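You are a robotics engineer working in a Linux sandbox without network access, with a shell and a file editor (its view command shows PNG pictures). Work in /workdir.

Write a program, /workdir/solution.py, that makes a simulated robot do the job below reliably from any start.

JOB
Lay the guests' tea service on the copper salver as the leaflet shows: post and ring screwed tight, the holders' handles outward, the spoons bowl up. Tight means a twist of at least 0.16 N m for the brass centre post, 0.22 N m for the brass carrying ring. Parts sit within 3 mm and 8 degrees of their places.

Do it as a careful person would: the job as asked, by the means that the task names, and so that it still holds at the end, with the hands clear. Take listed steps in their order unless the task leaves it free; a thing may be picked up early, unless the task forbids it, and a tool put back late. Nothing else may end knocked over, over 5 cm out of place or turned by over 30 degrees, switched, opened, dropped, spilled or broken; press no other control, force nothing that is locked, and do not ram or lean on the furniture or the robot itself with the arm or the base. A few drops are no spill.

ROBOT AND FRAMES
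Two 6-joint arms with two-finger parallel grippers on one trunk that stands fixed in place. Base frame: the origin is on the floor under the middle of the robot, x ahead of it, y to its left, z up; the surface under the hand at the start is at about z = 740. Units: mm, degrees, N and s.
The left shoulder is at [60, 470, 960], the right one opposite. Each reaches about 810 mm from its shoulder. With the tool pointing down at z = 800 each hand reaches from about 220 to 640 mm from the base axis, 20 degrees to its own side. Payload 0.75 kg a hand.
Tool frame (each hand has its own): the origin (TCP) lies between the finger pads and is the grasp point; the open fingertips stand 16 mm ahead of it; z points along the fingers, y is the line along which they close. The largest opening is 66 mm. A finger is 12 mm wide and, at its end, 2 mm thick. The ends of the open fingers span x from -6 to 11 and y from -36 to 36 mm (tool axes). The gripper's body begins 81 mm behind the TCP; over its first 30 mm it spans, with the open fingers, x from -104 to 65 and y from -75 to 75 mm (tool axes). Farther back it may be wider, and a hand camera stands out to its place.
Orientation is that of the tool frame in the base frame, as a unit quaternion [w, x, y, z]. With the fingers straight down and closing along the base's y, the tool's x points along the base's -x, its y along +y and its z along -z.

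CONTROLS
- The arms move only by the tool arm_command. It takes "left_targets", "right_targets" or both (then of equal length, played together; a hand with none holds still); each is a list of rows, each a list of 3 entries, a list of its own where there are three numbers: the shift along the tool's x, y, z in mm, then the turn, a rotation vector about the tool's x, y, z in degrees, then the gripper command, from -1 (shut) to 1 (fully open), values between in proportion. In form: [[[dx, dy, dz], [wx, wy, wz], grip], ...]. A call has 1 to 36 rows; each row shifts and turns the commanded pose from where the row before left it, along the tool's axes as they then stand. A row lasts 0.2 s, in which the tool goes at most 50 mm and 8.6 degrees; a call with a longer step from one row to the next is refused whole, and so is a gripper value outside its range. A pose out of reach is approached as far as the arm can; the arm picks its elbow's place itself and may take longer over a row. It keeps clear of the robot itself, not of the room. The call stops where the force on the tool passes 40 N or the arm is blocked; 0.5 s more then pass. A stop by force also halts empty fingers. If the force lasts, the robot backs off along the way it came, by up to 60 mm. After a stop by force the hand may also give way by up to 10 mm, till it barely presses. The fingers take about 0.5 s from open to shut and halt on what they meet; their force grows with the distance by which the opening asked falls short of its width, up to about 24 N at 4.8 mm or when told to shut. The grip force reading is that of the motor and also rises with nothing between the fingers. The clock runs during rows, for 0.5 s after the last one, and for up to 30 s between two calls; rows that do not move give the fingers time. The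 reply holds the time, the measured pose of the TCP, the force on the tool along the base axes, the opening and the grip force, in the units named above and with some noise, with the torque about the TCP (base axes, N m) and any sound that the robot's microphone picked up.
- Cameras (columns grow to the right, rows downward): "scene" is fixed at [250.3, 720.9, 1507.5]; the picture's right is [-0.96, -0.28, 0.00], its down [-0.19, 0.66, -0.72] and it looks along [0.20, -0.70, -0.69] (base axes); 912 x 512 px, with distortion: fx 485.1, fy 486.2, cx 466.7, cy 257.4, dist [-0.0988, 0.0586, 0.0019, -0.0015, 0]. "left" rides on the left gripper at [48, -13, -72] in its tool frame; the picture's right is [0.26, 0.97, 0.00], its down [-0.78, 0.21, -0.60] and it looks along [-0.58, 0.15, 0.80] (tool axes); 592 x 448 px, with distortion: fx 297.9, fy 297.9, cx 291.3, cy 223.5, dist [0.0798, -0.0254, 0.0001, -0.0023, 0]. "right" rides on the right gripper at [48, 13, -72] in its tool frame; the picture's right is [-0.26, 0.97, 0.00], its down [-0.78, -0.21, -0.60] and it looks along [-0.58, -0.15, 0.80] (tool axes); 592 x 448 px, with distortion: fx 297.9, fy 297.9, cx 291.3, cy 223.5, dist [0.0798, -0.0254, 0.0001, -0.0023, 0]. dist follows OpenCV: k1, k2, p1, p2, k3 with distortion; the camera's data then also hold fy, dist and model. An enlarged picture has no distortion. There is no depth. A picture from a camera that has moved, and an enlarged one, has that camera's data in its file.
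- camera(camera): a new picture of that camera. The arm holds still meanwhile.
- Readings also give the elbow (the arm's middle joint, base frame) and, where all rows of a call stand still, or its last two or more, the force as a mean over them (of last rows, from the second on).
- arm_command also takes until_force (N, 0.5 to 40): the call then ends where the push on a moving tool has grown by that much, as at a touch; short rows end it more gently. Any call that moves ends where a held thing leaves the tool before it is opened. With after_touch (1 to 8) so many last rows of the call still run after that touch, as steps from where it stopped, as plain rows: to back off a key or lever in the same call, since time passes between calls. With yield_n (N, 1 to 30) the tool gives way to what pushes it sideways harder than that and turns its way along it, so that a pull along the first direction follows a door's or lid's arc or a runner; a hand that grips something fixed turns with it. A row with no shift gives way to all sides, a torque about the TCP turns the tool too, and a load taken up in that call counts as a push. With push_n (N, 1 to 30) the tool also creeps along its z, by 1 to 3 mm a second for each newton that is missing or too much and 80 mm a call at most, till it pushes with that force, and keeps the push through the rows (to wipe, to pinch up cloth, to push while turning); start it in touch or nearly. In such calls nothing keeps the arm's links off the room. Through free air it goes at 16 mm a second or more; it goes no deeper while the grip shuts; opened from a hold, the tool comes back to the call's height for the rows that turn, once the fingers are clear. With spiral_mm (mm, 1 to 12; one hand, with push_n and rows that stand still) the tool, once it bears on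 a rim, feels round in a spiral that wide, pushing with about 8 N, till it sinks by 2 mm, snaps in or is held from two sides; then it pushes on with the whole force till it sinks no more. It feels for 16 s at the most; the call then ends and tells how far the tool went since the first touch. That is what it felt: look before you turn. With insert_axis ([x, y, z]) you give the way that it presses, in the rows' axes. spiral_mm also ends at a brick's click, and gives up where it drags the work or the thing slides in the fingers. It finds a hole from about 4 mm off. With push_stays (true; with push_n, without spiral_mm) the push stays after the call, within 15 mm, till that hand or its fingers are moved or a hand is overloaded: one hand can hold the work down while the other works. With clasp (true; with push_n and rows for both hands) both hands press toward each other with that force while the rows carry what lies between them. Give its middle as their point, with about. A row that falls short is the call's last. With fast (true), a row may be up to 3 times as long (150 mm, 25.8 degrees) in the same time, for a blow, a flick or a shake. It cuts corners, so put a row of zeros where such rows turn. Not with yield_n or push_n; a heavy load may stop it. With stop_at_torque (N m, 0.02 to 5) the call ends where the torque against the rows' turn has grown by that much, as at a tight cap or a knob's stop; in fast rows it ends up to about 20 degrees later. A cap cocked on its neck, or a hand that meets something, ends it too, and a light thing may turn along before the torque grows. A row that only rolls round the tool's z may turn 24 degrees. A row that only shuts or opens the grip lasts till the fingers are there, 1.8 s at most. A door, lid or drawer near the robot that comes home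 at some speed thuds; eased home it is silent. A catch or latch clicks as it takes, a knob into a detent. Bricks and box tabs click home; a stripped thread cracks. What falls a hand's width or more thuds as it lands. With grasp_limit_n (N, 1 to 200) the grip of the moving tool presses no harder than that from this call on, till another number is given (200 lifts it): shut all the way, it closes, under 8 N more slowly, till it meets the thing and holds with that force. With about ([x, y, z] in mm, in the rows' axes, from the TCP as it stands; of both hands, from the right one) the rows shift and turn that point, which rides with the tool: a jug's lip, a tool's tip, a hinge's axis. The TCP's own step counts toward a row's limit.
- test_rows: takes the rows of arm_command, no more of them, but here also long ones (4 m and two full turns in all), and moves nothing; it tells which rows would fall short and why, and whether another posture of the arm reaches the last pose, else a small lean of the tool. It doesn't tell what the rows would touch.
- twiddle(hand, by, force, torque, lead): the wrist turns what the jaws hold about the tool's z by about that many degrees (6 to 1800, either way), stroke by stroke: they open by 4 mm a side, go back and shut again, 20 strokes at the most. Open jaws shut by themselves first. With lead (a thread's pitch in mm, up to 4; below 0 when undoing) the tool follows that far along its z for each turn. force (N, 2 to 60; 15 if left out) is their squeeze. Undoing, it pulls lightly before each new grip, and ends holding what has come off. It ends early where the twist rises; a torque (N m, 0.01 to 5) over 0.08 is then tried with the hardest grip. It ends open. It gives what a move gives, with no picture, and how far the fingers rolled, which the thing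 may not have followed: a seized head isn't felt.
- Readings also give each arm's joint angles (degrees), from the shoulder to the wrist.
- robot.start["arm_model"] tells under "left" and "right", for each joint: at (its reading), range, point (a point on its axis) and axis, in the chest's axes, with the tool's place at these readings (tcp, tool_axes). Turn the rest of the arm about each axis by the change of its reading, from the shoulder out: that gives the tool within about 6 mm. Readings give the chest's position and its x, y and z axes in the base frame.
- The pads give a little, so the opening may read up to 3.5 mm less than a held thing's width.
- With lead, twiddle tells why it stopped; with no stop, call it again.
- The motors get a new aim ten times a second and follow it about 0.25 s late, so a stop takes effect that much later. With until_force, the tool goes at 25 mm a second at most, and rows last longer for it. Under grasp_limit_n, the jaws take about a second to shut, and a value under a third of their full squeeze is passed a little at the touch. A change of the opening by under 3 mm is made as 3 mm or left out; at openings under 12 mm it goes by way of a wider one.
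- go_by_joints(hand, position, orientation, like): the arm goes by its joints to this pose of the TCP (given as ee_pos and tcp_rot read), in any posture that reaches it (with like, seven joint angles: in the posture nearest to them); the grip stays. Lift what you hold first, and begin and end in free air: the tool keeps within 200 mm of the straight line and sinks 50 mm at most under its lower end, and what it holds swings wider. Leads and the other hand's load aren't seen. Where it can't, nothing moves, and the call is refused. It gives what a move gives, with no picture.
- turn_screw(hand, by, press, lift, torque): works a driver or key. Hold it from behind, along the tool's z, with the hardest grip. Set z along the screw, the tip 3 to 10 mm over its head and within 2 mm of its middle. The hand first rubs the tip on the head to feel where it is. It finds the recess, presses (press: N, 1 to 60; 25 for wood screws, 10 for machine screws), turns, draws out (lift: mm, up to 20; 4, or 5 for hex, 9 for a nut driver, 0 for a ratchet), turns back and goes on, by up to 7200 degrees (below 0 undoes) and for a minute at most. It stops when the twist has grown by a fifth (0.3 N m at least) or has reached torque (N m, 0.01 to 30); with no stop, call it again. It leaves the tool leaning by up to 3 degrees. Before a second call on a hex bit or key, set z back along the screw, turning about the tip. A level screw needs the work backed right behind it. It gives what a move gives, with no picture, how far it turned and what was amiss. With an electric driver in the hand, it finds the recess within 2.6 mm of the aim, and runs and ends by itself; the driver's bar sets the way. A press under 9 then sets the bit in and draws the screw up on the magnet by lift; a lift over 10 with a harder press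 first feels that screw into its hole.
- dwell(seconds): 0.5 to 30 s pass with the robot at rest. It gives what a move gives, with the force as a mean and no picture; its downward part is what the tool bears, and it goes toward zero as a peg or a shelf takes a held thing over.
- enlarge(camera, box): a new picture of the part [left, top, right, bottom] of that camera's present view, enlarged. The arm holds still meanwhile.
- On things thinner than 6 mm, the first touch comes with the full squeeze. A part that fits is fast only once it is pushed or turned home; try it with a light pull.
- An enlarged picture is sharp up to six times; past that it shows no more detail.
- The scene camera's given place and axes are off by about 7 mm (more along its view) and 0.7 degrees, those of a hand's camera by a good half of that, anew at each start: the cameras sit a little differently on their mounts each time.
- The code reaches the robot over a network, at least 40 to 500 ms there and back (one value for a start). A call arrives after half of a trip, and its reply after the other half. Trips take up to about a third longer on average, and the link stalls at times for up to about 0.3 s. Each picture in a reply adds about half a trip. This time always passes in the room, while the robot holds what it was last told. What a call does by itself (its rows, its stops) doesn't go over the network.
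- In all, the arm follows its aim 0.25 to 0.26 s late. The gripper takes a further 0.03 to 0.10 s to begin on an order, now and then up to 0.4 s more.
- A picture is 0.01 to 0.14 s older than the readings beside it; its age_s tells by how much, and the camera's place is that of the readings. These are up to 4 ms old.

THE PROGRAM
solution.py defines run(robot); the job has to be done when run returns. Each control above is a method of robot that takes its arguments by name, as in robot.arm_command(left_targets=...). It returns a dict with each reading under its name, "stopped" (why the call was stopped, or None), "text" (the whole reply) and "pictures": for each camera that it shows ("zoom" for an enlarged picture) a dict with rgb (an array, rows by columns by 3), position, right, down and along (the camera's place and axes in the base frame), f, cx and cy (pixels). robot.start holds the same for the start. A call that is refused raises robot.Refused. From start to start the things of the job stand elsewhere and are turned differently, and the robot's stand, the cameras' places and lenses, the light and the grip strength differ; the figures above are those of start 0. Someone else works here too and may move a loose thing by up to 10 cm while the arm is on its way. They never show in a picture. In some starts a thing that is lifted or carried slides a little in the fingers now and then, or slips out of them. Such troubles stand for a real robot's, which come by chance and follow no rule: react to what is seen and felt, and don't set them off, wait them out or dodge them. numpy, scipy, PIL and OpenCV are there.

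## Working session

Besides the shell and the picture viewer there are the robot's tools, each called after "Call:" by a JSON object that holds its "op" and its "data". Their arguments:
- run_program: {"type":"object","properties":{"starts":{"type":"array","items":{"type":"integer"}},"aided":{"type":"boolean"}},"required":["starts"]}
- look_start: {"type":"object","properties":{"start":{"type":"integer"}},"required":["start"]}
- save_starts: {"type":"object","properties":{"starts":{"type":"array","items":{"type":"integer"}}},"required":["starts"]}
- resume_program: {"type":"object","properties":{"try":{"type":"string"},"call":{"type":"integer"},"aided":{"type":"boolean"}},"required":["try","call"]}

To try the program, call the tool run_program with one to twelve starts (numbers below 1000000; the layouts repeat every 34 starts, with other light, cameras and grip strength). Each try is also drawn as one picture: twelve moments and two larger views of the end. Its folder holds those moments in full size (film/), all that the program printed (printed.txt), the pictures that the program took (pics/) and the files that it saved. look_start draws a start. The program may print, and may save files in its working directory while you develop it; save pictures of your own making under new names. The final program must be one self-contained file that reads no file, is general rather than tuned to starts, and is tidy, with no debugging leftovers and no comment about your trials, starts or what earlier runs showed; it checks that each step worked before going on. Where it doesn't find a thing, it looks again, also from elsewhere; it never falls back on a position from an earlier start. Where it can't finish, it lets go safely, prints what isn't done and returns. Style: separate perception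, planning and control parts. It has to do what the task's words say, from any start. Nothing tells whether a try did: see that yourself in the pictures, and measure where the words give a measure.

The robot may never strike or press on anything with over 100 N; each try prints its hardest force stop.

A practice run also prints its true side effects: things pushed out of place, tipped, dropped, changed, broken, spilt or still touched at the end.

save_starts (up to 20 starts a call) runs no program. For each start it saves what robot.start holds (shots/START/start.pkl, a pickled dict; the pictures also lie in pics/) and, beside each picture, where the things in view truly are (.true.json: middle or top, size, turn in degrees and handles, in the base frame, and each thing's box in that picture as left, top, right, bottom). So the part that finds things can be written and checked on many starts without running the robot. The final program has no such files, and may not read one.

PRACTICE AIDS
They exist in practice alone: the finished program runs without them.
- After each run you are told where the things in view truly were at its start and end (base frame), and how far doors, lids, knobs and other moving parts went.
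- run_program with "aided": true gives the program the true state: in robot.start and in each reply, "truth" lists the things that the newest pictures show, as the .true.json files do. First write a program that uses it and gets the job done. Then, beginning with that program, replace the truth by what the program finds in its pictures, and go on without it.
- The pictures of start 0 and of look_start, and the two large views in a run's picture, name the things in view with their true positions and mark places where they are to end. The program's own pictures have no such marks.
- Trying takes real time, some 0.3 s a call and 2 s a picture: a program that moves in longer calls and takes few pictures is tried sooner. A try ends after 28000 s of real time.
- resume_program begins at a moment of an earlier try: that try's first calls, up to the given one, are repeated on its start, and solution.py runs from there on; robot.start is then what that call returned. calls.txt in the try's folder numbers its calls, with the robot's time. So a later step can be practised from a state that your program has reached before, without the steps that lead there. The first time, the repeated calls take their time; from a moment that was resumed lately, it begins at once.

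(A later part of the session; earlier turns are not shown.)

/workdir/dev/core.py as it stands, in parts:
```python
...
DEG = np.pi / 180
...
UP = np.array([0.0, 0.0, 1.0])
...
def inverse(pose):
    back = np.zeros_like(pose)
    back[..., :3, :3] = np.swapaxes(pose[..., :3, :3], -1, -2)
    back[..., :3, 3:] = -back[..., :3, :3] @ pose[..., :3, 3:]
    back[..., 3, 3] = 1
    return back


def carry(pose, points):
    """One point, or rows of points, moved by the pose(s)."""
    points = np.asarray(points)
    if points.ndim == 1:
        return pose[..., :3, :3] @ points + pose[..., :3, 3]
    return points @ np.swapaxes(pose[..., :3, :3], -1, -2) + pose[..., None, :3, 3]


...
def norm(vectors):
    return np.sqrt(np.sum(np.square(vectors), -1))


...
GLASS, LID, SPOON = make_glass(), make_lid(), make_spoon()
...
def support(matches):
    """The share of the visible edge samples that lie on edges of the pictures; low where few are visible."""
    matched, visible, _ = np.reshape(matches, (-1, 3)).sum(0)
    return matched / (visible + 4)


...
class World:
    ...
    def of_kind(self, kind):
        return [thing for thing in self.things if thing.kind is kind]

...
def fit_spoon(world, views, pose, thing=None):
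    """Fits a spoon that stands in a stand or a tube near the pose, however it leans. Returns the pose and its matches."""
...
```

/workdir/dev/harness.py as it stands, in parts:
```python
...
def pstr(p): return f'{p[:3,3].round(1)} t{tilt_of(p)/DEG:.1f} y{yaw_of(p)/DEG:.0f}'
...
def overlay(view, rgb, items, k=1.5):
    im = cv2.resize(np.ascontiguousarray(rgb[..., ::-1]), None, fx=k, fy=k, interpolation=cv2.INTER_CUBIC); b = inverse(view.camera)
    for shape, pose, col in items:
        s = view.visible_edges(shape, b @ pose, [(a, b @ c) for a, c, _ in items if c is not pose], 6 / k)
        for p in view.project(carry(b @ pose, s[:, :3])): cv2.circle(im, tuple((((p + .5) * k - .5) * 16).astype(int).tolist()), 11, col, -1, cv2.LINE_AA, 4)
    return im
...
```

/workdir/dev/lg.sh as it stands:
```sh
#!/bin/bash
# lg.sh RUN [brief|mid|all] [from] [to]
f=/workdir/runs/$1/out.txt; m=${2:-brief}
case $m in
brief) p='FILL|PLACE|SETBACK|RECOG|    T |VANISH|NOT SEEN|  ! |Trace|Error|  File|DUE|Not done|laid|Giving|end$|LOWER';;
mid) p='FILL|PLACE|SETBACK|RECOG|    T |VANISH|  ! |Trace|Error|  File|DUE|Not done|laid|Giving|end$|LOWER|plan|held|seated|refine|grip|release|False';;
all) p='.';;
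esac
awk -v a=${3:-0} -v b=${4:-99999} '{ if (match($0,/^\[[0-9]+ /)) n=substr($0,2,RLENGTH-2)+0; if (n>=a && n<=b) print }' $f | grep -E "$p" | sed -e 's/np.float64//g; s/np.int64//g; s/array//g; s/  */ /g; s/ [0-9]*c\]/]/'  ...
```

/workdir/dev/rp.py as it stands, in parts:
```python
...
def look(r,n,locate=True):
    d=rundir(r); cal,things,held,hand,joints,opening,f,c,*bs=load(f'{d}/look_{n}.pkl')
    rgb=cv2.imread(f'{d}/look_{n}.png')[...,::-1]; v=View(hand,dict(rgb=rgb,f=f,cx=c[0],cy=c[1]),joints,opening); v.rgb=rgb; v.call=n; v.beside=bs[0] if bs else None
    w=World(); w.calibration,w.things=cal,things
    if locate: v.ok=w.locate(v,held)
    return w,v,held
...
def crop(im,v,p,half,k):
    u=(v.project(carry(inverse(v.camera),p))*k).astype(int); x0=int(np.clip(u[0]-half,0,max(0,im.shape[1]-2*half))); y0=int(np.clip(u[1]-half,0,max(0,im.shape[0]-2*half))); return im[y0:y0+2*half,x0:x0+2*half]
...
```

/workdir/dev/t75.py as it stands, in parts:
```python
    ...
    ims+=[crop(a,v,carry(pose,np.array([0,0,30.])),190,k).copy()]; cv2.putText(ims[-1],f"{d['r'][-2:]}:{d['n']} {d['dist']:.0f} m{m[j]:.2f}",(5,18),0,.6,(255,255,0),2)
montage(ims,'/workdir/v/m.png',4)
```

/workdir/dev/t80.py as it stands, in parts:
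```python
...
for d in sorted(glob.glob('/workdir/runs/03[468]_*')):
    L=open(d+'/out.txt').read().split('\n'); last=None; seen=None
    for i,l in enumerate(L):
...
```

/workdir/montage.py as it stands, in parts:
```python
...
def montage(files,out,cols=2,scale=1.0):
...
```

```bash
cd /workdir; sed -n 1,329p src/c_perception.py
```

```text
# ======================================================================================================================
# Perception
# ======================================================================================================================

RANDOM = np.random.default_rng(0)
DIRECTIONS = 8          # edge directions that the response maps tell apart
TEMPLATE_SIZE = 64
TOLL = 15               # the response that clutter gives by chance, which mustn't add up over many views


class View:
    """One undistorted picture of a hand's camera. `mount` and `camera` are filled in by the calibration.

    `beside` tells of the other hand, where that is in the picture: its name, its tool's pose and its opening.
    """

    def __init__(self, hand, picture, joints, opening):
        self.hand, self.joints, self.opening = hand, joints, opening
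        self.focal, self.centre = float(picture["f"]), np.array([picture["cx"], picture["cy"]], np.float32)
        self.size = np.array(picture["rgb"].shape[1::-1])
        image = cv2.GaussianBlur(picture["rgb"].astype(np.float32), (0, 0), 0.6)
        red, green, blue = cv2.split(image)
        total = red + green + blue + 40
        self.features = cv2.merge([np.sqrt(total / 3 - 5) * 0.094, (blue - red) / total * 1.5, (green - red) / total * 2.5])
        self.mount = self.camera = self.maps = self.salver_due = self.beside = None

    @property
    def tool(self):
        return self.camera @ inverse(self.mount)

    def project(self, points):
        return self.focal * points[..., :2] / np.maximum(points[..., 2:], 1) + self.centre

    def sees(self, points):
        """Whether points of the camera's frame are in the picture and not behind a finger or the other hand."""
        pixels = self.project(points)
        seen = (points[:, 2] > 20) & np.all((pixels > 5) & (pixels < self.size - 6), 1)
        seen[seen] = ~fingers_hide(carry(self.mount, points[seen]), self.mount[:3, 3], self.opening, 0.9)
        if self.beside:
            hand, tool, opening = self.beside
            back = inverse(tool) @ self.camera
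            behind, eye = carry(back, points[seen]), back[:3, 3]
            seen[seen] = ~(fingers_hide(behind, eye, opening, 2) | GRIPPER_BODY[hand].hides(behind, eye, 4))
        return seen

    def visible_edges(self, shape, pose, others=(), pixels_apart=4.0):
        """The edge samples in view of a shape at a pose in the camera's frame, behind others (shape, pose)."""
        eye = inverse(pose)[:3, 3]
        return self.shown(shape.edges(eye, pixels_apart * norm(eye - shape.centre) / self.focal), pose, others)

    def shown(self, samples, pose, others):
        samples = samples[self.sees(carry(pose, samples[:, :3]))]
        for other, other_pose in others:
            back = inverse(other_pose)
            samples = samples[~other.hides(carry(back @ pose, samples[:, :3]), back[:3, 3])]
        return samples

    def nearest_edges(self, pixels, along, spread):
        """For each pixel, how far across its direction the most likely edge lies, and how clear that edge is."""
        across = np.column_stack([along[:, 1], -along[:, 0]])
        reach = np.ceil(2.5 * spread) + 2
        offsets = np.arange(-reach, reach + 0.1, 0.5)
        taps = (pixels[:, None, None] + offsets[:, None, None] * across[:, None, None]
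                + np.array([-1.5, 0, 1.5])[:, None] * along[:, None, None]).reshape(len(pixels), -1, 2)
        profile = cv2.remap(self.features, taps.astype(np.float32), None, cv2.INTER_LINEAR,
                            borderMode=cv2.BORDER_REPLICATE).reshape(len(pixels), -1, 3, 3).mean(2)
        slope, offsets = norm(profile[:, 2:] - profile[:, :-2]), offsets[2:-2]
        before, here, after = slope[:, :-2], slope[:, 1:-1], slope[:, 2:]
        merit = ((here >= after) & (here > before)) * here / (here + 0.06) * np.exp(-0.5 * (offsets / spread) ** 2)
        best = np.arange(len(pixels)), merit.argmax(1)
        before, here, after = before[best], here[best], after[best]
        distance = offsets[best[1]] + 0.25 * (before - after) / np.minimum(before - 2 * here + after, -1e-9)
        found = merit[best] > 0
        return np.where(found, distance, 0), found * here ** 2 / (here ** 2 + 0.04 ** 2)

    def misfit(self, samples, pose, spread):
        """Each sample's distance to its edge in the picture, the edge's clarity and the distance's rate of change."""
        points, tangents = carry(pose, samples[:, :3]), samples[:, 3:6] @ pose[:3, :3].T
        slant = points[:, :2] / points[:, 2:]
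        along = unit(tangents[:, :2] - slant * tangents[:, 2:])
        distance, clarity = self.nearest_edges(self.project(points), along, spread)
        rate = np.column_stack([along[:, 1], -along[:, 0], along[:, 0] * slant[:, 1] - along[:, 1] * slant[:, 0]])
        rate = (rate * self.focal / points[:, 2:]) @ pose[:3, :3]
        return distance, clarity, np.hstack([rate, np.cross(samples[:, :3], rate)])

    def response_maps(self):
        """For each direction, by how many per cent an edge near each pixel beats chance; zero on the fingers."""
        if self.maps is None:
            gx, gy = (cv2.Sobel(self.features, cv2.CV_32F, dx, 1 - dx) / 8 for dx in (1, 0))
            xx, yy, xy = (cv2.GaussianBlur(product.sum(2), (0, 0), 0.9) for product in (gx * gx, gy * gy, gx * gy))
            power, angle = np.hypot(xx - yy, 2 * xy), np.arctan2(2 * xy, xx - yy)
            strength = power / (power + 0.015 ** 2) * power / (xx + yy + 1e-9)
            maps = np.array([cv2.GaussianBlur(cv2.dilate(strength * np.maximum(-np.cos(angle - double), 0) ** 2,
                                                         np.ones((3, 3))), (0, 0), 1.3) for double in circle(DIRECTIONS)])
            maps -= 0.15 + 0.6 * cv2.blur(maps.mean(0), (15, 15))
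            columns, rows = np.meshgrid(*(np.linspace(0, size - 1, size // 6) for size in self.size))
            rays = np.column_stack([(np.column_stack([columns.ravel(), rows.ravel()]) - self.centre) / self.focal,
                                    np.ones(rows.size)])
            clear = self.sees(300 * rays).reshape(rows.shape) if self.mount is not None else np.ones(rows.shape)
            self.maps = (100 * maps * (cv2.resize(clear.astype(np.float32), tuple(self.size.tolist())) > 0.9)).astype(np.int8)
            self.maps[:, [0, -1]] = self.maps[:, :, [0, -1]] = 0
        return self.maps

    def discount(self, shape, pose):
        """Takes the edges of a known shape at a pose out of the response maps."""
        pose, known = inverse(self.camera) @ pose, np.zeros(self.size[::-1], np.uint8)
        if self.sees(carry(pose, shape.rims[::9, :3])).any():
            columns, rows = self.project(carry(pose, self.visible_edges(shape, pose, (), 1.5)[:, :3])).round().astype(int).T
            known[rows, columns] = 1
            known = cv2.dilate(known, np.ones((5, 5), np.uint8)) > 0
            self.response_maps()[:, known] = np.minimum(self.response_maps()[:, known], TOLL)

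    def response(self, samples, poses, toll=0):
        """The mean response of edge samples (one set, or a set for each pose) at poses in the camera's frame.

        Each sample that is in view pays a `toll`.
        """
        samples, poses = samples.astype(np.float32, copy=False), poses.astype(np.float32)
        points = poses[:, :3, :3] @ np.swapaxes(samples[..., :3], -1, -2) + poses[:, :3, 3:]
        tangents = poses[:, :3, :3] @ np.swapaxes(samples[..., 3:6], -1, -2)
        depth = np.maximum(points[:, 2], 1)
        x, y = points[:, 0] / depth, points[:, 1] / depth
        angle = np.arctan2(tangents[:, 1] - y * tangents[:, 2], tangents[:, 0] - x * tangents[:, 2])
        width, height = self.size.tolist()
        index = ((angle * (DIRECTIONS / np.pi) + (DIRECTIONS + 0.5)).astype(np.int32) % DIRECTIONS * height
                 + np.clip(y * self.focal + (self.centre[1] + 0.5), 0, height - 1).astype(np.int32)) * width
        index += np.clip(x * self.focal + (self.centre[0] + 0.5), 0, width - 1).astype(np.int32)
        responses = self.response_maps().ravel()[index]
        return np.sum((responses - np.int8(toll) * (responses != 0)) * samples[..., 6], 1) / (100 * samples[..., 6].sum(-1))


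def fit(edges_at, poses_of, start, mean, information, spreads):
    """Gauss-Newton on the distances between modelled and pictured edges, with a normal prior on the parameters.

    poses_of(parameters) lists poses in a camera's frame; edges_at(poses) lists the view and the edge samples of each.
    Returns the parameters, their information matrix, and the matches: for each pose, the weights of the matched and of
    the visible samples, and the sum of their responses.
    """
    state, nudges = start.copy(), np.vstack([np.zeros(len(start)), 1e-5 * np.eye(len(start))])
    for spread in spreads:
        terms = edges_at(poses_of(state))
        for _ in range(2):
            total, pull, matches = information.copy(), information @ (mean - state), []
            for (view, samples), poses in zip(terms, poses_of(state + nudges)):
                if len(samples) < 4:
                    matches.append((0.0, 0.0, 0.0))
                    continue
                distance, clarity, rate = view.misfit(samples, poses[0], spread)
                weight = samples[:, 6] * clarity / (1 + (distance / (0.8 * spread)) ** 2) ** 2
                weight *= min(1, 130 / (weight.sum() + 1e-9)) / spread ** 2
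                rate = rate @ to_step(inverse(poses[0]) @ poses[1:]).T / 1e-5
                total += rate.T @ (rate * weight[:, None])
                pull += rate.T @ (weight * distance)
                response = view.response(samples, poses[:1])[0] if spread == 1 else 0
                matches.append((samples[:, 6] @ (clarity * (np.abs(distance) < 1)), *samples[:, 6].sum() * np.array([1, response])))
            state = state + np.linalg.solve(total, pull)
    return state, total, np.array(matches)


NO_MATCHES = np.zeros((1, 3))


def support(matches):
    """The share of the visible edge samples that lie on edges of the pictures; low where few are visible."""
    matched, visible, _ = np.reshape(matches, (-1, 3)).sum(0)
    return matched / (visible + 4)


def presence(matches):
    """How surely a fitted thing is there: about 1 if it is, even in a blurred picture, and under 0.5 by chance."""
    matched, visible, responded = np.reshape(matches, (-1, 3)).sum(0)
    return (matched + responded) / (visible + 12)


def explore(score, mean, spread, count, keep):
    """A random search about the mean, which then narrows; returns the best few parameter sets."""
    trials = mean + np.vstack([np.zeros(len(mean)), RANDOM.normal(size=(count, len(mean))) @ spread.T])
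    best = trials[np.argsort(-np.concatenate([score(part) for part in np.array_split(trials, count // 5000 + 1)]))[:16]]
    for scale in (0.3, 0.15, 0.07, 0.03):
        trials = best[:, None] + scale * RANDOM.normal(size=(len(best), 40, len(mean))) @ spread.T
        trials[:, 0] = best
        scores = score(trials.reshape(-1, len(mean))).reshape(len(best), -1)
        best = trials[np.arange(len(best)), scores.argmax(1)]
    return best[np.argsort(-scores.max(1))[:keep]]


def carry_samples(pose, samples, weight):
    return np.column_stack([carry(pose, samples[:, :3]), samples[:, 3:6] @ pose[:3, :3].T, weight * samples[:, 6]])


def thinned(samples, count):
    return samples[np.linspace(0, len(samples) - 1, count).astype(int)]


class Calibration:
    """A Kalman filter over both arms' joint offsets, give and camera mounts, and the places of mat and salver."""

    ARM = {"left": 0, "right": 16}
    ARM_SPREAD = np.r_[np.array([1.5, 1, 1.5, 3, 1.5, 3.5]) * DEG, np.array([0.15, 0.3, 0.7, 0.7]) * DEG,
                       4, 4, 4, np.full(3, 0.5 * DEG)]
    VIEW_SPREAD = np.r_[0.7, 0.7, 0.7, np.full(3, 0.13 * DEG)]      # what is left unexplained in a single view
    RIDER_WEIGHT = 0.4          # of the edges of a thing on the salver, whose place there is less sure

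    def __init__(self):
        self.state = np.r_[np.zeros(32), 460, 120, 0, 0, 0, 0]
        self.covariance = np.diag(np.r_[self.ARM_SPREAD, self.ARM_SPREAD, 70, 80, 3 * DEG, 0.5, 0.5, 0.3 * DEG] ** 2)

    def joint_errors(self, hand, joints, state=None):
        """By how much the true joint angles exceed the readings."""
        own = (self.state if state is None else state)[..., self.ARM[hand]:]
        errors = own[..., :6] + 0 * joints
        errors[..., 1:5] += own[..., 6:10] * weight_torques(hand, joints)[..., 1:5]
        return errors

    def mount(self, hand, state=None):
        return CAMERA_MOUNT[hand] @ to_pose((self.state if state is None else state)[..., self.ARM[hand]:][..., 10:16])

    def mat(self, state=None):
        state = self.state if state is None else state
        return shift(state[..., 32], state[..., 33], MAT_Z) @ turn(Z, state[..., 34])

    def salver(self, state=None):
        state = self.state if state is None else state
        return self.mat(state) @ shift(state[..., 35], state[..., 36]) @ turn(Z, state[..., 37])

    def camera(self, view, state):
        tool = tool_pose(view.hand, view.joints + self.joint_errors(view.hand, view.joints, state))
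        return tool @ self.mount(view.hand, state) @ to_pose(state[..., 38:])

    def doubts(self, pushed=0.0, shaken=None):
        """The spreads to add to the state's, followed by those of a single view.

        They are wider where the salver may have been `pushed` so far, or where the arm of a `shaken` hand is mistrusted.
        """
        spreads = np.r_[np.zeros(35), pushed, pushed, min(pushed / 150, 9 * DEG), self.VIEW_SPREAD * (2 if shaken else 1)]
        if shaken:
            spreads[self.ARM[shaken]:][:10] = 0.2 * self.ARM_SPREAD[:10]
        return spreads

    def loosen_salver(self, distance):
        self.covariance = self.covariance + np.diag(self.doubts(distance)[:38] ** 2)

    def loosen_mat(self, distance):
        self.covariance[32:35, 32:35] += np.diag([distance, distance, distance / 400]) ** 2

    def push_salver(self, motion):
        self.state[35:37] += (motion @ self.mat()[:3, :3])[:2]
        self.loosen_salver(norm(motion) / 4)

    def fit_mount(self, view):
        """Finds where the camera sits on the hand, from the outline of the open, empty fingers."""
        outline = thinned(fingers_shape(view.opening).rims[:, [0, 1, 2, 3, 4, 5, 13]], 130)

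        def poses_of(state):
            return [inverse(self.mount(view.hand, state))]

        start, = explore(lambda states: view.response(outline, poses_of(states)[0]), self.state,
                         1.2 * np.linalg.cholesky(self.covariance), 4000, 1)
        state, information, matches = fit(lambda poses: [(view, outline)], poses_of, start, self.state,
                                          np.linalg.inv(self.covariance), (3, 2, 1, 1))
        view.maps = None
        if support(matches) > 0.6:
            self.state, self.covariance = state, np.linalg.inv(information)
        return support(matches) > 0.6

    def locate(self, view, things, held=None):
        """Finds the view's camera from the mat, the salver and what sits on it, and learns from it.

        Returns whether they were seen. Where the fit is poor, the arm is mistrusted, and then the salver's place.
        """
        view.mount, view.camera = self.mount(view.hand), self.camera(view, np.r_[self.state, np.zeros(6)])

        def poses_of(state):
            back = inverse(self.camera(view, state))
            return [back @ self.salver(state), back @ self.mat(state)]

        def edges_at(poses):
            bodies = [(SALVER, poses[0])] + [(thing.kind.shape, poses[0] @ inverse(self.salver()) @ thing.pose)
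                                             for thing in things if thing.place is not None]
            riding = len(bodies)
            bodies += [(thing.kind.shape, poses[1] @ inverse(self.mat()) @ thing.pose) for thing in things if thing.place is None]
            bodies += [(held[0].shape, inverse(view.mount) @ held[1])] if held else []
            samples = [carry_samples(inverse(poses[0]) @ pose, view.visible_edges(shape, pose, bodies[:i] + bodies[i + 1:], 7),
                                     self.RIDER_WEIGHT if i else 1) for i, (shape, pose) in enumerate(bodies[:riding])]
            return [(view, np.vstack(samples)), (view, view.visible_edges(MAT, poses[1], bodies, 7))]

        state, information, matches = self.fit_view(view, poses_of, edges_at, self.doubts())
        view.salver_due = matches[0, 1]
        if support(matches) < 0.68 and matches[:, 1].sum() > 80:
            other = self.fit_view(view, poses_of, edges_at, self.doubts(shaken=view.hand))
            if support(other[2]) > support(matches) + 0.03:
                state, information, matches = other
        for pushed, gain in ((8, 0.04), (25, 0.08), (55, 0.08)):
            if view.salver_due > 60 and support(matches[0]) < 0.5:
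                other = self.fit_view(view, poses_of, edges_at, self.doubts(pushed))
                if (support(other[2][0]) > support(matches[0]) + gain and presence(other[2][0]) > 0.7 + gain
                        and other[2][0, 0] > 12 * pushed ** 0.5):
                    state, information, matches = other
        if presence(matches) < 0.6 or matches[:, 0].sum() < 10 or matches[0, 1] > 60 and presence(matches[0]) < 0.66:
            return False
        self.state, self.covariance = state[:38], np.linalg.inv(information)[:38, :38]
        view.mount, view.camera = self.mount(view.hand), self.camera(view, state)
        return True

    def fit_view(self, view, poses_of, edges_at, doubts):
        """Fits the state to a view, with a search first where the doubt calls for one. Returns what `fit` does."""
        mean, covariance = np.r_[self.state, np.zeros(6)], np.pad(self.covariance, (0, 6)) + np.diag(doubts ** 2)
        spread, expected = np.linalg.cholesky(covariance), [samples for _, samples in edges_at(poses_of(mean))]
        salver_doubt, doubt = (norm(view.project(carry(guesses @ inverse(pose), 200 * UP)).std(0)) for guesses, pose
                               in zip(poses_of(mean + RANDOM.normal(size=(60, 44)) @ spread.T), poses_of(mean)))
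        widest, starts, spreads = max(doubt, salver_doubt * (len(expected[0]) > 20)), [mean], (3, 1.7, 1)
        if widest > 4.5:
            outlines = [thinned(samples if len(samples) > 20 and doubt < 25 else shape.edges(inverse(pose)[:3, 3], 4), 70)
                        for samples, shape, pose in zip(expected, (SALVER, MAT), poses_of(mean))]
            starts += list(explore(lambda states: sum(map(view.response, outlines, poses_of(states))), mean, 1.2 * spread,
                                   int(np.clip(10 * widest ** 2, 2000, 40000)), 2))
            spreads = (4, 3, 2, 1.4, 1)
        state, information, matches = max((fit(edges_at, poses_of, start, mean, np.linalg.inv(covariance), spreads)
                                           for start in starts), key=lambda result: result[2][:, 0].sum() * support(result[2]))
        matches[:, ::2] *= doubt < 6 or matches[:, 0].sum() > 100
        return state, information, matches


class Thing:
    """A part that has been found. `place` numbers where on the salver it sits, once it does."""

    def __init__(self, kind, pose):
```

```bash
cd /workdir; sed -i 's/last=None; seen=None/last=None; lowered=False; sp=False/' dev/t80.py; python3 dev/t80.py | sed 's/start//; s/False//' | cut -c1-140
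```

```text
034_46 852 ok th 43 y 0.1 s0.82 p1.14 [99. 53.] short -1.4 | after ok 73. 31. [1.5, -0.4, -0.9]  [-0.06 1.38] 
034_46 893 ok th 45 y -1.1 s0.71 p0.99 [124. 47.] short -2.3 | after ok 75. 22. [-2.1, -0.2, 2.9]  [2.86 1.49] 
034_46 935 ok th 10 y -3.7 s0.84 p1.28 [92. 25.] short -0.2 | after NS 62. 10.  [ 0.27 -1.86] 
034_46 985 ok th 36 y -1.0 s0.82 p1.14 [140. 44.] short 0.2 | after ok 114. 23. [1.7, -0.2, -0.9]  [-0.44 0.37] 
034_46 1028 ok th 19 y 0.9 s0.86 p1.25 [101. 48.] short -0.5 | after ok 56. 25. [0.3, 0.3, 0.1]  [ 0.43 -0.75] 
034_46 1068 ok th -26 y 1.7 s0.76 p0.89 [35. 35.] short 0.7 | after ok 34. 17. [0.9, 0.3, 0.9]  [1.19 1.82] 
034_48 981 ok th 40 y -3.6 s0.8 p1.15 [110. 36.] short -1.1 | after ok 86. 18. [-1.3, -0.8, 0.2]  [1.49 1.54] 
034_48 1027 ok th -2 y -1.1 s0.7 p1.06 [81. 36.] short 0.5 | after ok 77. 27. [0.2, 4.6, -0.1]  [ 1.78 -3.55] 
034_48 1076 ok th -38 y 0.5 s0.76 p0.94 [20. 37.] short -0.3 | after NS 18. 16.  [-0.31 1.6 ] 
034_48 1120 ok th -2 y 1.0 s0.81 p1.1 [97. 38.] short -1.5 | after ok 64. 22. [0.9, 0.6, 0.8]  [ 1.01 -0.17] 
034_48 1167 ok th 47 y 0.0 s0.72 p1.04 [101. 51.] short 0.4 | after ok 94. 31. [1., 1., -2.7]  [ 1.12 -1.73] 
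034_48 1210 ok th -27 y -1.6 s0.79 p0.95 [21. 53.] short -0.6 | after ok 21. 29. [-1.3, -1., 0.4]  [-0.96 0.48] 
034_49 1018 ok th 51 y -2.7 s0.73 p1.09 [113. 50.] short -0.8 | after ok 112. 32. [-0.1, 0.1, 0.8]  [ 0.38 -1.26] 
034_49 1100 ok th -50 y 3.0 s0.87 p1.14 [14. 56.] short -0.7 | after ok 14. 36. [-0.3, 4., -0.9]  [ 1.14 -3.96] 
034_49 1145 ok th 7 y -0.8 s0.82 p1.17 [115. 43.] short -0.4 | after ok 79. 18. [0.1, 1.9, -0.8]  [-0.46 0.22] 
034_49 1195 ok th -51 y 6.0 s0.77 p1.02 [14. 52.] short -0.8 | after ok 14. 28. [-0.3, 1.4, -0.3]  [-0.09 -1.32] 
034_49 1242 ok th 17 y -1.2 s0.77 p1.16 [126. 46.] short 1.5 | after NS 75. 50.  [-0.88 0.6 ] 
034_49 1293 ok th 49 y -2.2 s0.68 p1.02 [69. 29.] short -0.4 | after NS 67. 12.  [ 0.39 -0.34] 
034_50 766 ok th 31 y 1.1 s0.8 p1.11 [161. 45.] short -0.5 | after ok 121. 24. [-1., -0.4, 0.7]  [ 1.8 -1.39] 
034_50  810 ok th  -23 y   0.7 s0.58 p0.67 [49. 43.] short 40.4
034_50  820 ok th  -24 y   3.2 s0.69 p0.77 [64. 41.] short 38.9
034_50 829 ok th -26 y 5.5 s0.72 p0.79 [72. 41.] short -1.8 | after NS 33. 23.  [ 3.21 -0.24] 
034_50  878 ok th   39 y   4.0 s0.69 p1.06 [76. 50.] short 8.0
034_50  893 ok th   39 y   7.1 s0.71 p1.07 [76. 49.] short 7.7
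034_50  913 ok th   39 y   6.4 s0.68 p1.03 [77. 51.] short 7.0
034_50  977 ok th   20 y   0.2 s0.73 p1.09 [114.] short 3.1
034_50 996 ok th 21 y 0.4 s0.82 p1.22 [114. 44.] short 2.3 | after ok 93. 26. [6.2, 1.2, 0.7]  [-0.29 -0.09] 
036_52 890 ok th 42 y -4.4 s0.78 p1.18 [79. 53.] short -0.2 | after NS 82. 34.  [ 1.31 -0.91] 
036_52 960 ok th 33 y 1.8 s0.75 p1.14 [120. 68.] short -0.5 | after ok 93. 43. [1.3, 0.8, -0.6]  [0.16 0.87] 
036_52 1000 ok th 43 y -1.4 s0.77 p1.1 [112. 44.] short 1.0 | after ok 97. 24. [1.7, -0.4, -1.5]  [0.06 0.43] 
036_52 1040 ok th -2 y 1.8 s0.83 p1.15 [107. 38.] short 0.4 | after NS 82. 15.  [0.29 0.03] 
036_53 802 ok th 35 y -1.8 s0.81 p1.15 [123. 59.] short -0.5 | after ok 90. 38. [-0.4, -1.1, 0.5]  [ 0.34 -0.94] 
036_53 841 ok th 28 y 1.0 s0.83 p1.19 [140. 49.] short -1.6 | after ok 95. 24. [1.5, -2., -0.1]  [0.56 0.34] 
036_53 883 ok th -65 y -0.4 s0.8 p1.0 [19. 46.] short 0.7 | after ok 17. 24. [-0.7, -1., -1.4]  [-0.31 -0.76] 
036_53 929 ok th 30 y -1.7 s0.76 p1.18 [109. 46.] short 0.1 | after NS 73. 11.  [0.95 0.82] 
036_54 890 ok th 34 y 2.5 s0.78 p1.08 [118. 36.] short 2.3 | after ok 76. 25. [-1.7, -0.4, 1.5]  [ 2.11 -1.55] 
036_54  941 ok th   23 y  -1.9 s0.65 p1.02 [118.  38.] short 39.7
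036_54 963 ok th 27 y 0.5 s0.6 p0.98 [113. 55.] short 0.6 | after ok 78. 30. [2.1, 1., -1.]  [-0.77 -0.45] 
036_54 1014 ok th -18 y 2.2 s0.81 p0.96 [36. 40.] short 0.1 | after ok 36. 24. [0.7, -4.9, 0.4]  [-1.78 0.94] 
036_54 1061 ok th 1 y -2.8 s0.75 p1.13 [106. 49.] short -1.0 | after ok 76. 26. [-0.2, -1.3, 0.5]  [ 0.45 -0.08] 
036_55 1008 NS th 44 y -1.9 s0.74 p1.06 [86. 36.] short -0.0 | after NS 101. 30.  [0.85 1.45] 
036_55 1059 ok th -28 y 5.6 s0.67 p0.84 [38. 37.] short -1.2 | after NS 30. 13.  [0.34 0.13] 
036_55 1107 ok th 35 y -2.1 s0.71 p1.1 [98. 49.] short -2.1 | after NS 72. 25.  [0.19 0.18] 
036_55 1153 ok th 2 y 3.1 s0.82 p1.19 [124. 44.] short 0.4 | after NS 62. 32.  [ 1.63 -1.54] 
036_55 1194 ok th -50 y -1.5 s0.69 p0.9 [14. 47.] short 0.8 | after ok 16. 32. [-1.3, -1.2, -3.2]  [ 0.71 -2.01] 
036_55 1238 ok th -30 y 9.2 s0.72 p0.91 [16. 56.] short 0.4 | after ok 15. 35. [0.1, -2.1, 1.]  [-1.72 4.36] 
036_56 890 ok th 43 y 1.3 s0.71 p1.05 [88. 34.] short 0.0 | after ok 70. 26. [-2., 0.1, 5.]  [ 0.31 -2.32] 
036_56 941 ok th 29 y -0.4 s0.75 p1.13 [113. 43.] short -0.2 | after ok 103. 23. [0.9, -1.4, 0.5]  [ 0.65 -0.5 ] 
036_56 985 ok th -62 y -1.2 s0.74 p1.02 [18. 54.] short 0.2 | after ok 19. 44. [-0.3, -0.4, -0.9]  [ 0.07 -1.68] 
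036_56 1036 ok th 39 y -2.2 s0.72 p1.07 [108. 43.] short 0.1 | after ok 88. 27. [1.3, 0.3, -1.6]  [0.5 0.1] 
036_57 851 ok th 13 y 1.6 s0.76 p1.14 [134. 45.] short 1.3 | after NS 98. 27.  [1.05 1.66] 
036_57 902 ok th -4 y -1.2 s0.86 p1.23 [94. 40.] short -0.5 | after ok 69. 21. [2.7, -0.5, 0.2]  [ 1.65 -1.19] 
036_57  949 ok th   20 y   2.4 s0.77 p1.17 [133.  50.] short 37.7
036_57 966 ok th 19 y 2.7 s0.73 p1.11 [119. 45.] short -0.1 | after ok 94. 27. [1.2, -0.2, -0.9]  [-0.45 -0.17] 
036_57 1015 ok th -25 y 4.0 s0.72 p0.93 [ 6. 42.] short -2.2 | after NS 91. 16.  [1.16 0.29] 
036_57 1066 ok th 3 y -1.4 s0.85 p1.22 [104. 40.] short 0.7 | after ok 74. 21. [-0.2, 0., 0.1]  [1.28 0.18] 
038_59 903 ok th -26 y -7.9 s0.74 p0.98 [26. 57.] short 0.6 | after ok 20. 38. [0.1, -0.5, 0.8]  [1.29 2.17] 
038_59 1035 ok th 23 y -1.8 s0.73 p1.07 [136. 37.] short -0.5 | after NS 114. 25.  [0.07 0.19] 
038_59 1075 ok th 2 y 1.0 s0.83 p1.18 [102. 33.] short -0.1 | after ok 73. 16. [0.2, -0.7, -0.6]  [0.12 0.34] 
038_59 1112 ok th 20 y -2.0 s0.8 p1.11 [134. 53.] short -1.3 | after ok 88. 18. [0.3, -0.1, -1.3]  [1.96 0.25] 
038_60 910 ok th 52 y -2.6 s0.71 p1.05 [93. 59.] short 0.8 | after ok 90. 44. [-5.4, -0., 8.4] True [-0.18 -8.02] | after ok 93. [0., -0.2, 
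038_60 934 ok th 53 y -2.9 s0.72 p1.07 [62. 51.] short 0.5 | after ok 89. 41. [0.4, -1.1, -0.6]  [-0.01 -0.88] 
038_60 979 ok th 49 y -4.0 s0.78 p1.08 [91. 67.] short 0.9 | after ok 92. 41. [1., -1.2, 0.2]  [-0.9 -0.27] 
038_60 1026 ok th 39 y 0.8 s0.78 p1.1 [92. 48.] short 0.9 | after NS 89. 31.  [ 1.8 -1.54] 
038_60 1071 ok th 19 y 2.2 s0.77 p1.12 [144. 51.] short -0.8 | after ok 105. 26. [0.2, 0.6, -0.1]  [ 1.24 -0.22] 
038_60 1122 ok th 44 y -1.9 s0.76 p1.09 [121. 41.] short -0.2 | after ok 100. 13. [0.7, -0.3, -1.4]  [ 0.18 -1.14] 
038_61 859 ok th 37 y -3.3 s0.8 p1.17 [104. 53.] short 0.9 | after ok 86. 34. [0.4, -0.2, 2.7]  [ 0.33 -0.91] 
038_61 913 ok th 27 y -0.9 s0.73 p1.12 [100. 45.] short -2.4 | after ok 55. 24. [1.1, -0.7, 1.]  [-0.3 -1.06] 
038_61 956 ok th -40 y -1.4 s0.69 p0.81 [16. 42.] short 0.9 | after ok 16. 23. [0.7, -0.1, 2.]  [1.81 2.51] 
038_61 998 ok th 15 y -1.2 s0.63 p0.99 [121. 43.] short -0.4 | after ok 82. 18. [-0., 0.6, 0.1]  [ 1.1 -0.22] 
038_61 1050 ok th   36 y  -9.4 s0.84 p1.24 [83. 39.] short 38.7
038_61 1059 ok th 38 y -9.1 s0.86 p1.26 [82. 51.] short 0.1 | after ok 60. 31. [-1.5, -2.3, 2.3]  [2.44 0.39] 
038_62 971 ok th 46 y 3.6 s0.78 p1.1 [102. 34.] short 0.7 | after NS 76. 22.  [ 0.85 -0.65] 
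038_62 1027 ok th -33 y -9.4 s0.68 p0.87 [28. 51.] short 0.3 | after ok 25. 25. [-2., 1.1, -1.5]  [ 3.23 -2.79] SB
038_63 888 ok th 45 y -2.9 s0.78 p1.11 [79. 44.] short -3.1 | after NS 51. 15.  [0.13 0.21] 
038_63 929 ok th 43 y 0.5 s0.85 p1.16 [128. 44.] short 0.3 | after ok 90. 18. [-0.7, -1.5, -0.7]  [ 1.67 -0.54] 
038_63 971 ok th -40 y -0.2 s0.81 p1.03 [13. 57.] short -0.8 | after ok 15. 29. [-0.3, -1., -0.3]  [-0.14 -0.64] 
038_63 1020 ok th 23 y -0.5 s0.82 p1.21 [122. 53.] short 0.4 | after ok 72. 23. [-0.8, -0.9, -0.3]  [0.41 0.28] 
```

```bash
cd /workdir; W=150 dev/lg.sh 038_start60 all 812 892 | grep -vE "locate|checkpoint|^Setback|refine" | awk '!(/seated/ && /sup 0\.[0-3]/)' | head -80; echo; W=150 dev/lg.sh 038_start63 all 826 880 | grep -vE "locate|checkpoint|^Setback|refine" | awk '!(/seated/ && /sup 0\.[0-3]/)' | head -70
```

```text
[813 1416s] seated spoon [631.6 -12.2 751.8] t6.8 y88 moved [ 1.3 -0.3 0.1] sup 0.65 pre 1.09 [92.]
[813 1416s] grip ((110), 'w', (4.8), ([612.78, -8.92, 850.98]), ([ 0.85, -0.24, -0.47]))
[814 1419s] slide 70.0 err [-0.11 -1.27 0.9 ] [0.39 0.26 0.29] F [-1.6, 2.7, 0.0]
[815 1421s] slide 70.0 err [ 0.05 0.8 -1.06] [0.09 0.3 0.09] F [-0.8, 0.7, -1.9]
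[816 1421s] seated spoon [632.1 -12. 751.3] t7.1 y91 moved [ 0.6 0.2 -0.5] sup 0.68 pre 1.14 [122.]
[816 1421s] settle 0 err [ 0.1 1.07 -0.52]
[817 1425s] slide 22.0 err [-0.01 1.11 -0.25] [-0.28 0.07 -0.06] F [1.5, -1.4, -1.6]
[825 1436s] settle 8 err [-0.18 0.8 -0.66]
[826 1439s] ! arm_command stopped in row 1 (left hand): the held thing left the tool; the commanded pose is now the measured one ['stopped in row 1 (l
[826 1439s] SETBACK the left arm was stopped: stopped in row 1 (left hand): the held thing left the tool; the commanded pose is now the measured one
[828 1443s] slide 70.0 err [-0.58 -0.24 0.04] [0.05 0.12 0.03] F [-2.0, 2.7, -0.5]
[829 1444s] grip 40 gap 40.0 0.1
[829 1444s] FILL spoon 0
[829 1444s] plan ('spoon', '[632.1 -12. 751.3] t7.1 y91', 'left', (8.2), None)
[829 1444s] grip ((111), 'w', (4.8), ([613.34, -9.69, 851.1 ]), ([ 0.82, -0.19, -0.54]))
[833 1450s] seated spoon [629.7 -11.4 752.2] t2.5 y156 moved [-2.5 0.6 0.9] sup 0.79 pre 1.13 [118.]
[833 1450s] grip ((109), 'w', (4.8), ([617.9 , -7.95, 851.83]), ([ 0.87, -0.15, -0.46]))
[834 1454s] slide 70.0 err [-0.18 0.62 -1.29] [0.17 0.39 0.36] F [-1.2, 2.1, -1.1]
[835 1455s] slide 70.0 err [0.44 1.3 0.96] [0.04 0.09 0.02] F [-3.8, 5.1, -0.7]
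[836 1455s] seated spoon [629.9 -11.3 751.6] t3.0 y157 moved [ 0.2 0.1 -0.5] sup 0.65 pre 0.99 [134.]
[837 1458s] settle 1 err [-0.47 -0.59 2.42]
[838 1461s] slide 22.0 err [-1.02 -0.38 0.53] [0.03 0.06 0.27] F [-4.5, 4.0, 0.8]
[839 1463s] settle 1 err [-0.65 -0.2 1.05]
[840 1465s] grip 0 gap 0.0 6.5
[842 1467s] grip 31.8 gap 31.6 0.0
[842 1467s] SETBACK the fingers didn't close on the spoon
[843 1470s] slide 70.0 err [ 0.61 -0.21 0.22] [ 0.26 -0.05 -0.01] F [2.8, -2.4, -1.0]
[844 1472s] grip 40 gap 40.0 0.1
[844 1472s] FILL spoon 0
[844 1472s] plan ('spoon', '[626.9 -19.4 752. ] t2.6 y171', 'left', (7.0), None)
[844 1472s] grip ((111), 'w', (4.8), ([617.18, -14.32, 852.94]), ([ 0.72, -0.33, -0.61]))
[848 1478s] seated spoon [630. -11.1 752.1] t8.2 y172 moved [3. 8.3 0.1] sup 0.86 pre 1.26 [72.]
[848 1478s] grip ((110), 'w', (4.8), ([625.74, -19.75, 852.67]), ([ 0.49, -0.57, -0.66]))
[852 1486s] seated spoon [630.6 -10. 752.6] t6.2 y168 moved [0.7 1.1 0.5] sup 0.66 pre 0.98 [68.]
[852 1486s] grip ((36), 'w', (4.8), ([624.06, -18.11, 847.68]), ([ 0.79, -0.34, -0.51]))
[856 1495s] seated spoon [630.3 -11.6 752. ] t7.7 y171 moved [-0.4 -1.7 -0.6] sup 0.81 pre 1.2 [77.]
[856 1495s] grip ((110), 'w', (4.8), ([623.23, -19.04, 852.51]), ([ 0.5 , -0.58, -0.64]))
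[856 1495s] SETBACK the hand doesn't come to rest before the spoon
[856 1495s] FILL spoon 0
[856 1495s] plan ('spoon', '[630.3 -11.6 752. ] t7.7 y171', 'right', (12.3), ([422.46, 99.35, 756. ]))
[858 1505s] grip ((113), 'w', (4.8), ([625.52, -29.43, 852.8 ]), ([ 0.28, 0.68, -0.67]))
[861 1513s] seated spoon [629.8 -10.8 751.8] t7.3 y172 moved [-0.6 0.6 -0.2] sup 0.69 pre 1.06 [97.]
[861 1513s] grip ((39), 'w', (4.8), ([628.85, -25.01, 847.14]), ([ 0.28, 0.73, -0.62]))
[862 1516s] slide 70.0 err [-0.86 -0.09 -0.13] [-0.02 0.16 -0.08] F [-3.7, -0.8, -0.7]
[863 1518s] slide 70.0 err [-1.03 0.57 0.09] [-0.09 0.22 -0.04] F [-1.7, -0.7, -1.5]
[864 1518s] seated spoon [630. -10.3 751.8] t7.8 y172 moved [ 0. 0.3 -0. ] sup 0.74 pre 1.13 [102.]
[865 1520s] settle 1 err [-0.18 0.84 0.92]
[866 1524s] slide 22.0 err [ 0.63 -0.58 -1.95] [-0.1 0.02 0.11] F [5.8, 3.1, -1.6]
[874 1536s] settle 8 err [-1.33 0.07 -3.23]
[875 1538s] grip 0 gap 17.2 7.4
[877 1540s] grip 31.8 gap 32.1 0.1
[877 1540s] SETBACK the fingers didn't close on the spoon
[878 1543s] slide 70.0 err [ 1. -0.6 -1.02] [ 0.23 -0.08 -0.05] F [5.9, 2.1, -0.7]
[879 1544s] grip 40 gap 40.0 0.1
[879 1544s] FILL spoon 0
[879 1544s] plan ('spoon', '[629.7 -11.2 752.3] t7.3 y-114', 'left', (11.1), None)
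[881 1553s] grip ((73), 'w', (4.8), ([625.19, -18.14, 852.97]), ([ 0.49, -0.58, -0.65]))
[884 1560s] seated spoon [630. -11. 752.5] t4.1 y-118 moved [0.4 0.2 0.2] sup 0.49 pre 0.7 [73.]
[884 1560s] grip ((73), 'w', (4.8), ([620.87, -14.1 , 853.02]), ([ 0.74, -0.35, -0.58]))
[888 1569s] seated spoon [630.5 -10.8 752. ] t7.7 y168 moved [ 0.5 0.1 -0.5] sup 0.79 pre 1.19 [69.]
[888 1569s] grip ((109), 'w', (4.8), ([622.07, -20.55, 851.56]), ([ 0.78, -0.33, -0.54]))
[889 1572s] slide 70.0 err [-0.45 -0.09 0.17] [0.04 0.15 0.14] F [3.7, -4.1, -2.9]
[890 1574s] slide 70.0 err [0.18 0.21 1.06] [-0.06 0.02 0.1 ] F [1.5, -1.1, 0.1]
[891 1574s] seated spoon [630.6 -11. 752. ] t7.6 y168 moved [ 0.1 -0.2 -0. ] sup 0.77 pre 1.12 [83.]
[891 1574s] settle 0 err [1.14 0.02 1.04]
[892 1578s] slide 22.0 err [0.16 0.06 1.48] [-0.16 0.12 -0.23] F [-1.1, 1.1, 0.4]

[830 1439s] settle 5 err [-0.17 0.31 0.64]
[831 1441s] grip 0 gap 4.5 5.7
[832 1447s] slide 22.0 err [ 1.26 -1.95 7.16] [-0.4 -1.23 0.23] F [3.4, -2.7, 0.9]
[833 1448s] slide 70.0 err [ 0.24 -0.96 -5.84] [ 0.01 -0.29 -0.06] F [11.4, -8.4, -1.0]
[834 1450s] slide 70.0 err [-1.97 1.18 -6.32] [ 0.05 -0.33 0.14] F [-3.1, 2.2, -1.5]
[835 1452s] slide 70.0 err [-0.9 1.82 -9.1 ] [-0.42 -0.54 -0.25] F [12.6, -11.2, -1.7]
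[835 1452s] SETBACK the spoon doesn't come up
[836 1455s] slide 22.0 err [ 0.88 -1.79 10.27] [-0.07 -0.47 0.22] F [-7.2, 6.4, 0.3]
[838 1458s] grip 31.8 gap 32.2 0.2
[839 1460s] slide 70.0 err [-0.23 -0.6 0.62] [-0.05 -0.24 -0.02] F [7.5, -6.3, 0.6]
[840 1462s] grip 40 gap 40.2 0.0
[841 1462s] seated spoon [580.9 -13.4 752. ] t2.1 y-47 moved [ -2.4 4.4 -14.4] sup 0.53 pre 0.78 [107.]
[841 1462s] PLACE spoon None off [ 7.5 -98.3 -4. ] tilt 2.1 yaw -92
[841 1462s] FILL spoon 0
[841 1462s] plan ('spoon', '[580.9 -13.4 752. ] t2.1 y-47', 'left', (2.4), None)
[841 1462s] grip ((4), 'w', (4.8), ([576.71, -13.93, 848.47]), ([ 0.47, -0.46, -0.76]))
[843 1466s] seated spoon [580.9 -12.8 752. ] t5.2 y-49 moved [0.1 0.7 0. ] sup 0.66 pre 0.99 [78.]
[843 1466s] grip ((4), 'w', (4.8), ([572.79, -16.81, 848.16]), ([ 0.48, -0.45, -0.76]))
[844 1468s] slide 70.0 err [-0.49 0.97 0.34] [0.07 0.33 0.37] F [-4.8, 4.0, -0.7]
[845 1470s] slide 70.0 err [-0.61 -1.06 0.68] [ 0.08 -0.19 0.14] F [4.5, -5.1, 0.1]
[846 1470s] seated spoon [581. -13.2 752. ] t5.0 y130 moved [ 0.2 -0.4 -0.1] sup 0.54 pre 0.83 [135.]
[848 1473s] settle 2 err [0.27 0.46 0.78]
[849 1477s] slide 22.0 err [ 1.7 -0.64 8.05] [ 0. -0.37 0.19] F [-2.3, 1.7, 0.7]
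[854 1485s] settle 5 err [ 0.1 -0.15 0.79]
[855 1487s] grip 0 gap 0.0 4.5
[857 1489s] grip 31.8 gap 31.8 0.1
[857 1489s] SETBACK the fingers didn't close on the spoon
[858 1492s] slide 70.0 err [0.29 0.12 1.3 ] [-0.07 -0.1 -0. ] F [0.4, -0.5, -1.3]
[859 1493s] grip 40 gap 39.9 0.1
[859 1493s] FILL spoon 0
[859 1493s] plan ('spoon', '[583.7 -15.4 751.8] t5.3 y-49', 'left', (4.3), None)
[859 1493s] grip ((75), 'w', (4.8), ([572.26, -16.57, 853.25]), ([ 0.52, -0.5 , -0.7 ]))
[861 1496s] seated spoon [580.5 -12.8 752.1] t5.1 y-50 moved [-3.2 2.7 0.3] sup 0.64 pre 0.91 [78.]
[861 1496s] grip ((3), 'w', (4.8), ([573.07, -17.17, 848.12]), ([ 0.5 , -0.5 , -0.71]))
[862 1498s] slide 70.0 err [-1.41 1.42 0.64] [-0.11 0.18 0.06] F [-1.3, 1.6, -0.6]
[863 1500s] slide 70.0 err [-1.67 1.15 -0.21] [0.04 0.15 0.07] F [-2.0, 2.1, -1.6]
[864 1500s] seated spoon [580.9 -12.7 752. ] t6.2 y-50 moved [ 0.4 0.1 -0.1] sup 0.61 pre 0.89 [85.]
[867 1506s] settle 3 err [ 1.16 -0.3 1.86]
[868 1510s] slide 22.0 err [0.12 0.78 2.2 ] [-0.05 0.03 -0.13] F [-0.8, 1.0, -0.4]
[871 1514s] settle 3 err [-0.07 -0.39 -1.05]
[872 1517s] grip 0 gap 2.4 6.5
[873 1521s] slide 22.0 err [-1.41 -0.26 -0.34] [0.11 0.29 0.1 ] F [-6.1, 5.8, 0.1]
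[874 1522s] slide 70.0 err [ 1.06 -0.03 2.82] [-0.03 0.03 -0.07] F [-6.0, 5.1, -1.1]
[875 1523s] slide 70.0 err [-0.7 0.8 -5.79] [-0.05 0.4 -0.3 ] F [0.2, 0.2, -1.0]
[876 1525s] slide 70.0 err [-0.22 -0.77 1.53] [ 0.15 -0.18 0.01] F [-1.6, -0.2, -0.8]
[877 1526s] slide 70.0 err [-1.48 1.45 0.19] [0.03 0.2 0.03] F [-6.1, 5.5, -1.7]
[878 1528s] grip 0 gap 2.1 29.1
[878 1528s] DRAWN
[879 1528s] held spoon change [-0. -0. 0. -3.5 -0. -5.8] foot [64.8 -2.2 70.5] dfoot [-0.1 -2.2 0.1] [580.3 -18.4 804.7] t1.6 y-44 sup 0.75 pre 1.12 [
[879 1528s] release (0, '[503.7 182.5 756. ] t0.0 y-105', ([-0.24, -0.65, -0.72]))
```

```bash
cd /workdir/dev; cat > t81.py <<'E'
from rp import *
ims=[]
for a in sys.argv[1:]:
    r,n=a.split(':'); w,v,held=look(r,int(n))
    t=min(w.of_kind(SPOON),key=lambda t:norm(carry(inverse(v.tool),carry(t.pose,90*UP))[:2]))
    p,m=fit_spoon(w,[v],t.pose,t)
    print(a,pstr(p),'lean dir',(np.arctan2(*(p[:3,:3].T@UP)[1::-1])/DEG).round(),round(support(m),2))
    k=3; im=overlay(v,v.rgb,[(SPOON.shape,p,(0,255,0))],k); c=crop(im,v,carry(p,65*UP),200,k).copy(); cv2.putText(c,a[-6:],(5,25),0,.8,(0,0,255),2); ims.append(c)
montage(ims,'/workdir/v/m.png',4)
E
python3 t81.py 038_start60:816 038_start60:833 038_start60:836 038_start60:848 038_start60:861 038_start60:864 038_start60:884 038_start60:891 038_start63:843 038_start63:846 038_start63:861 038_start63:864
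```

```text
038_start60:816 [632.2 -12.  751.3] t7.2 y91 lean dir -94.0 0.68
038_start60:833 [629.7 -11.4 752.2] t2.5 y156 lean dir 174.0 0.79
038_start60:836 [630.  -11.4 751.6] t3.7 y158 lean dir -170.0 0.67
038_start60:848 [629.9 -11.1 752.1] t8.3 y172 lean dir -81.0 0.85
038_start60:861 [629.4  -9.9 751.8] t9.3 y-18 lean dir 107.0 0.73
038_start60:864 [630.  -10.3 751.8] t7.8 y172 lean dir -83.0 0.74
038_start60:884 [630.2 -11.  752.2] t3.9 y-118 lean dir 173.0 0.46
038_start60:891 [630.6 -11.  752. ] t7.6 y168 lean dir -88.0 0.77
038_start63:843 [580.9 -12.8 752. ] t5.2 y-49 lean dir 86.0 0.66
038_start63:846 [581.1 -13.2 752. ] t5.0 y130 lean dir -77.0 0.55
038_start63:861 [580.5 -12.8 752.1] t5.1 y-50 lean dir 95.0 0.64
038_start63:864 [580.4 -13.  752. ] t6.1 y-42 lean dir 124.0 0.62
```

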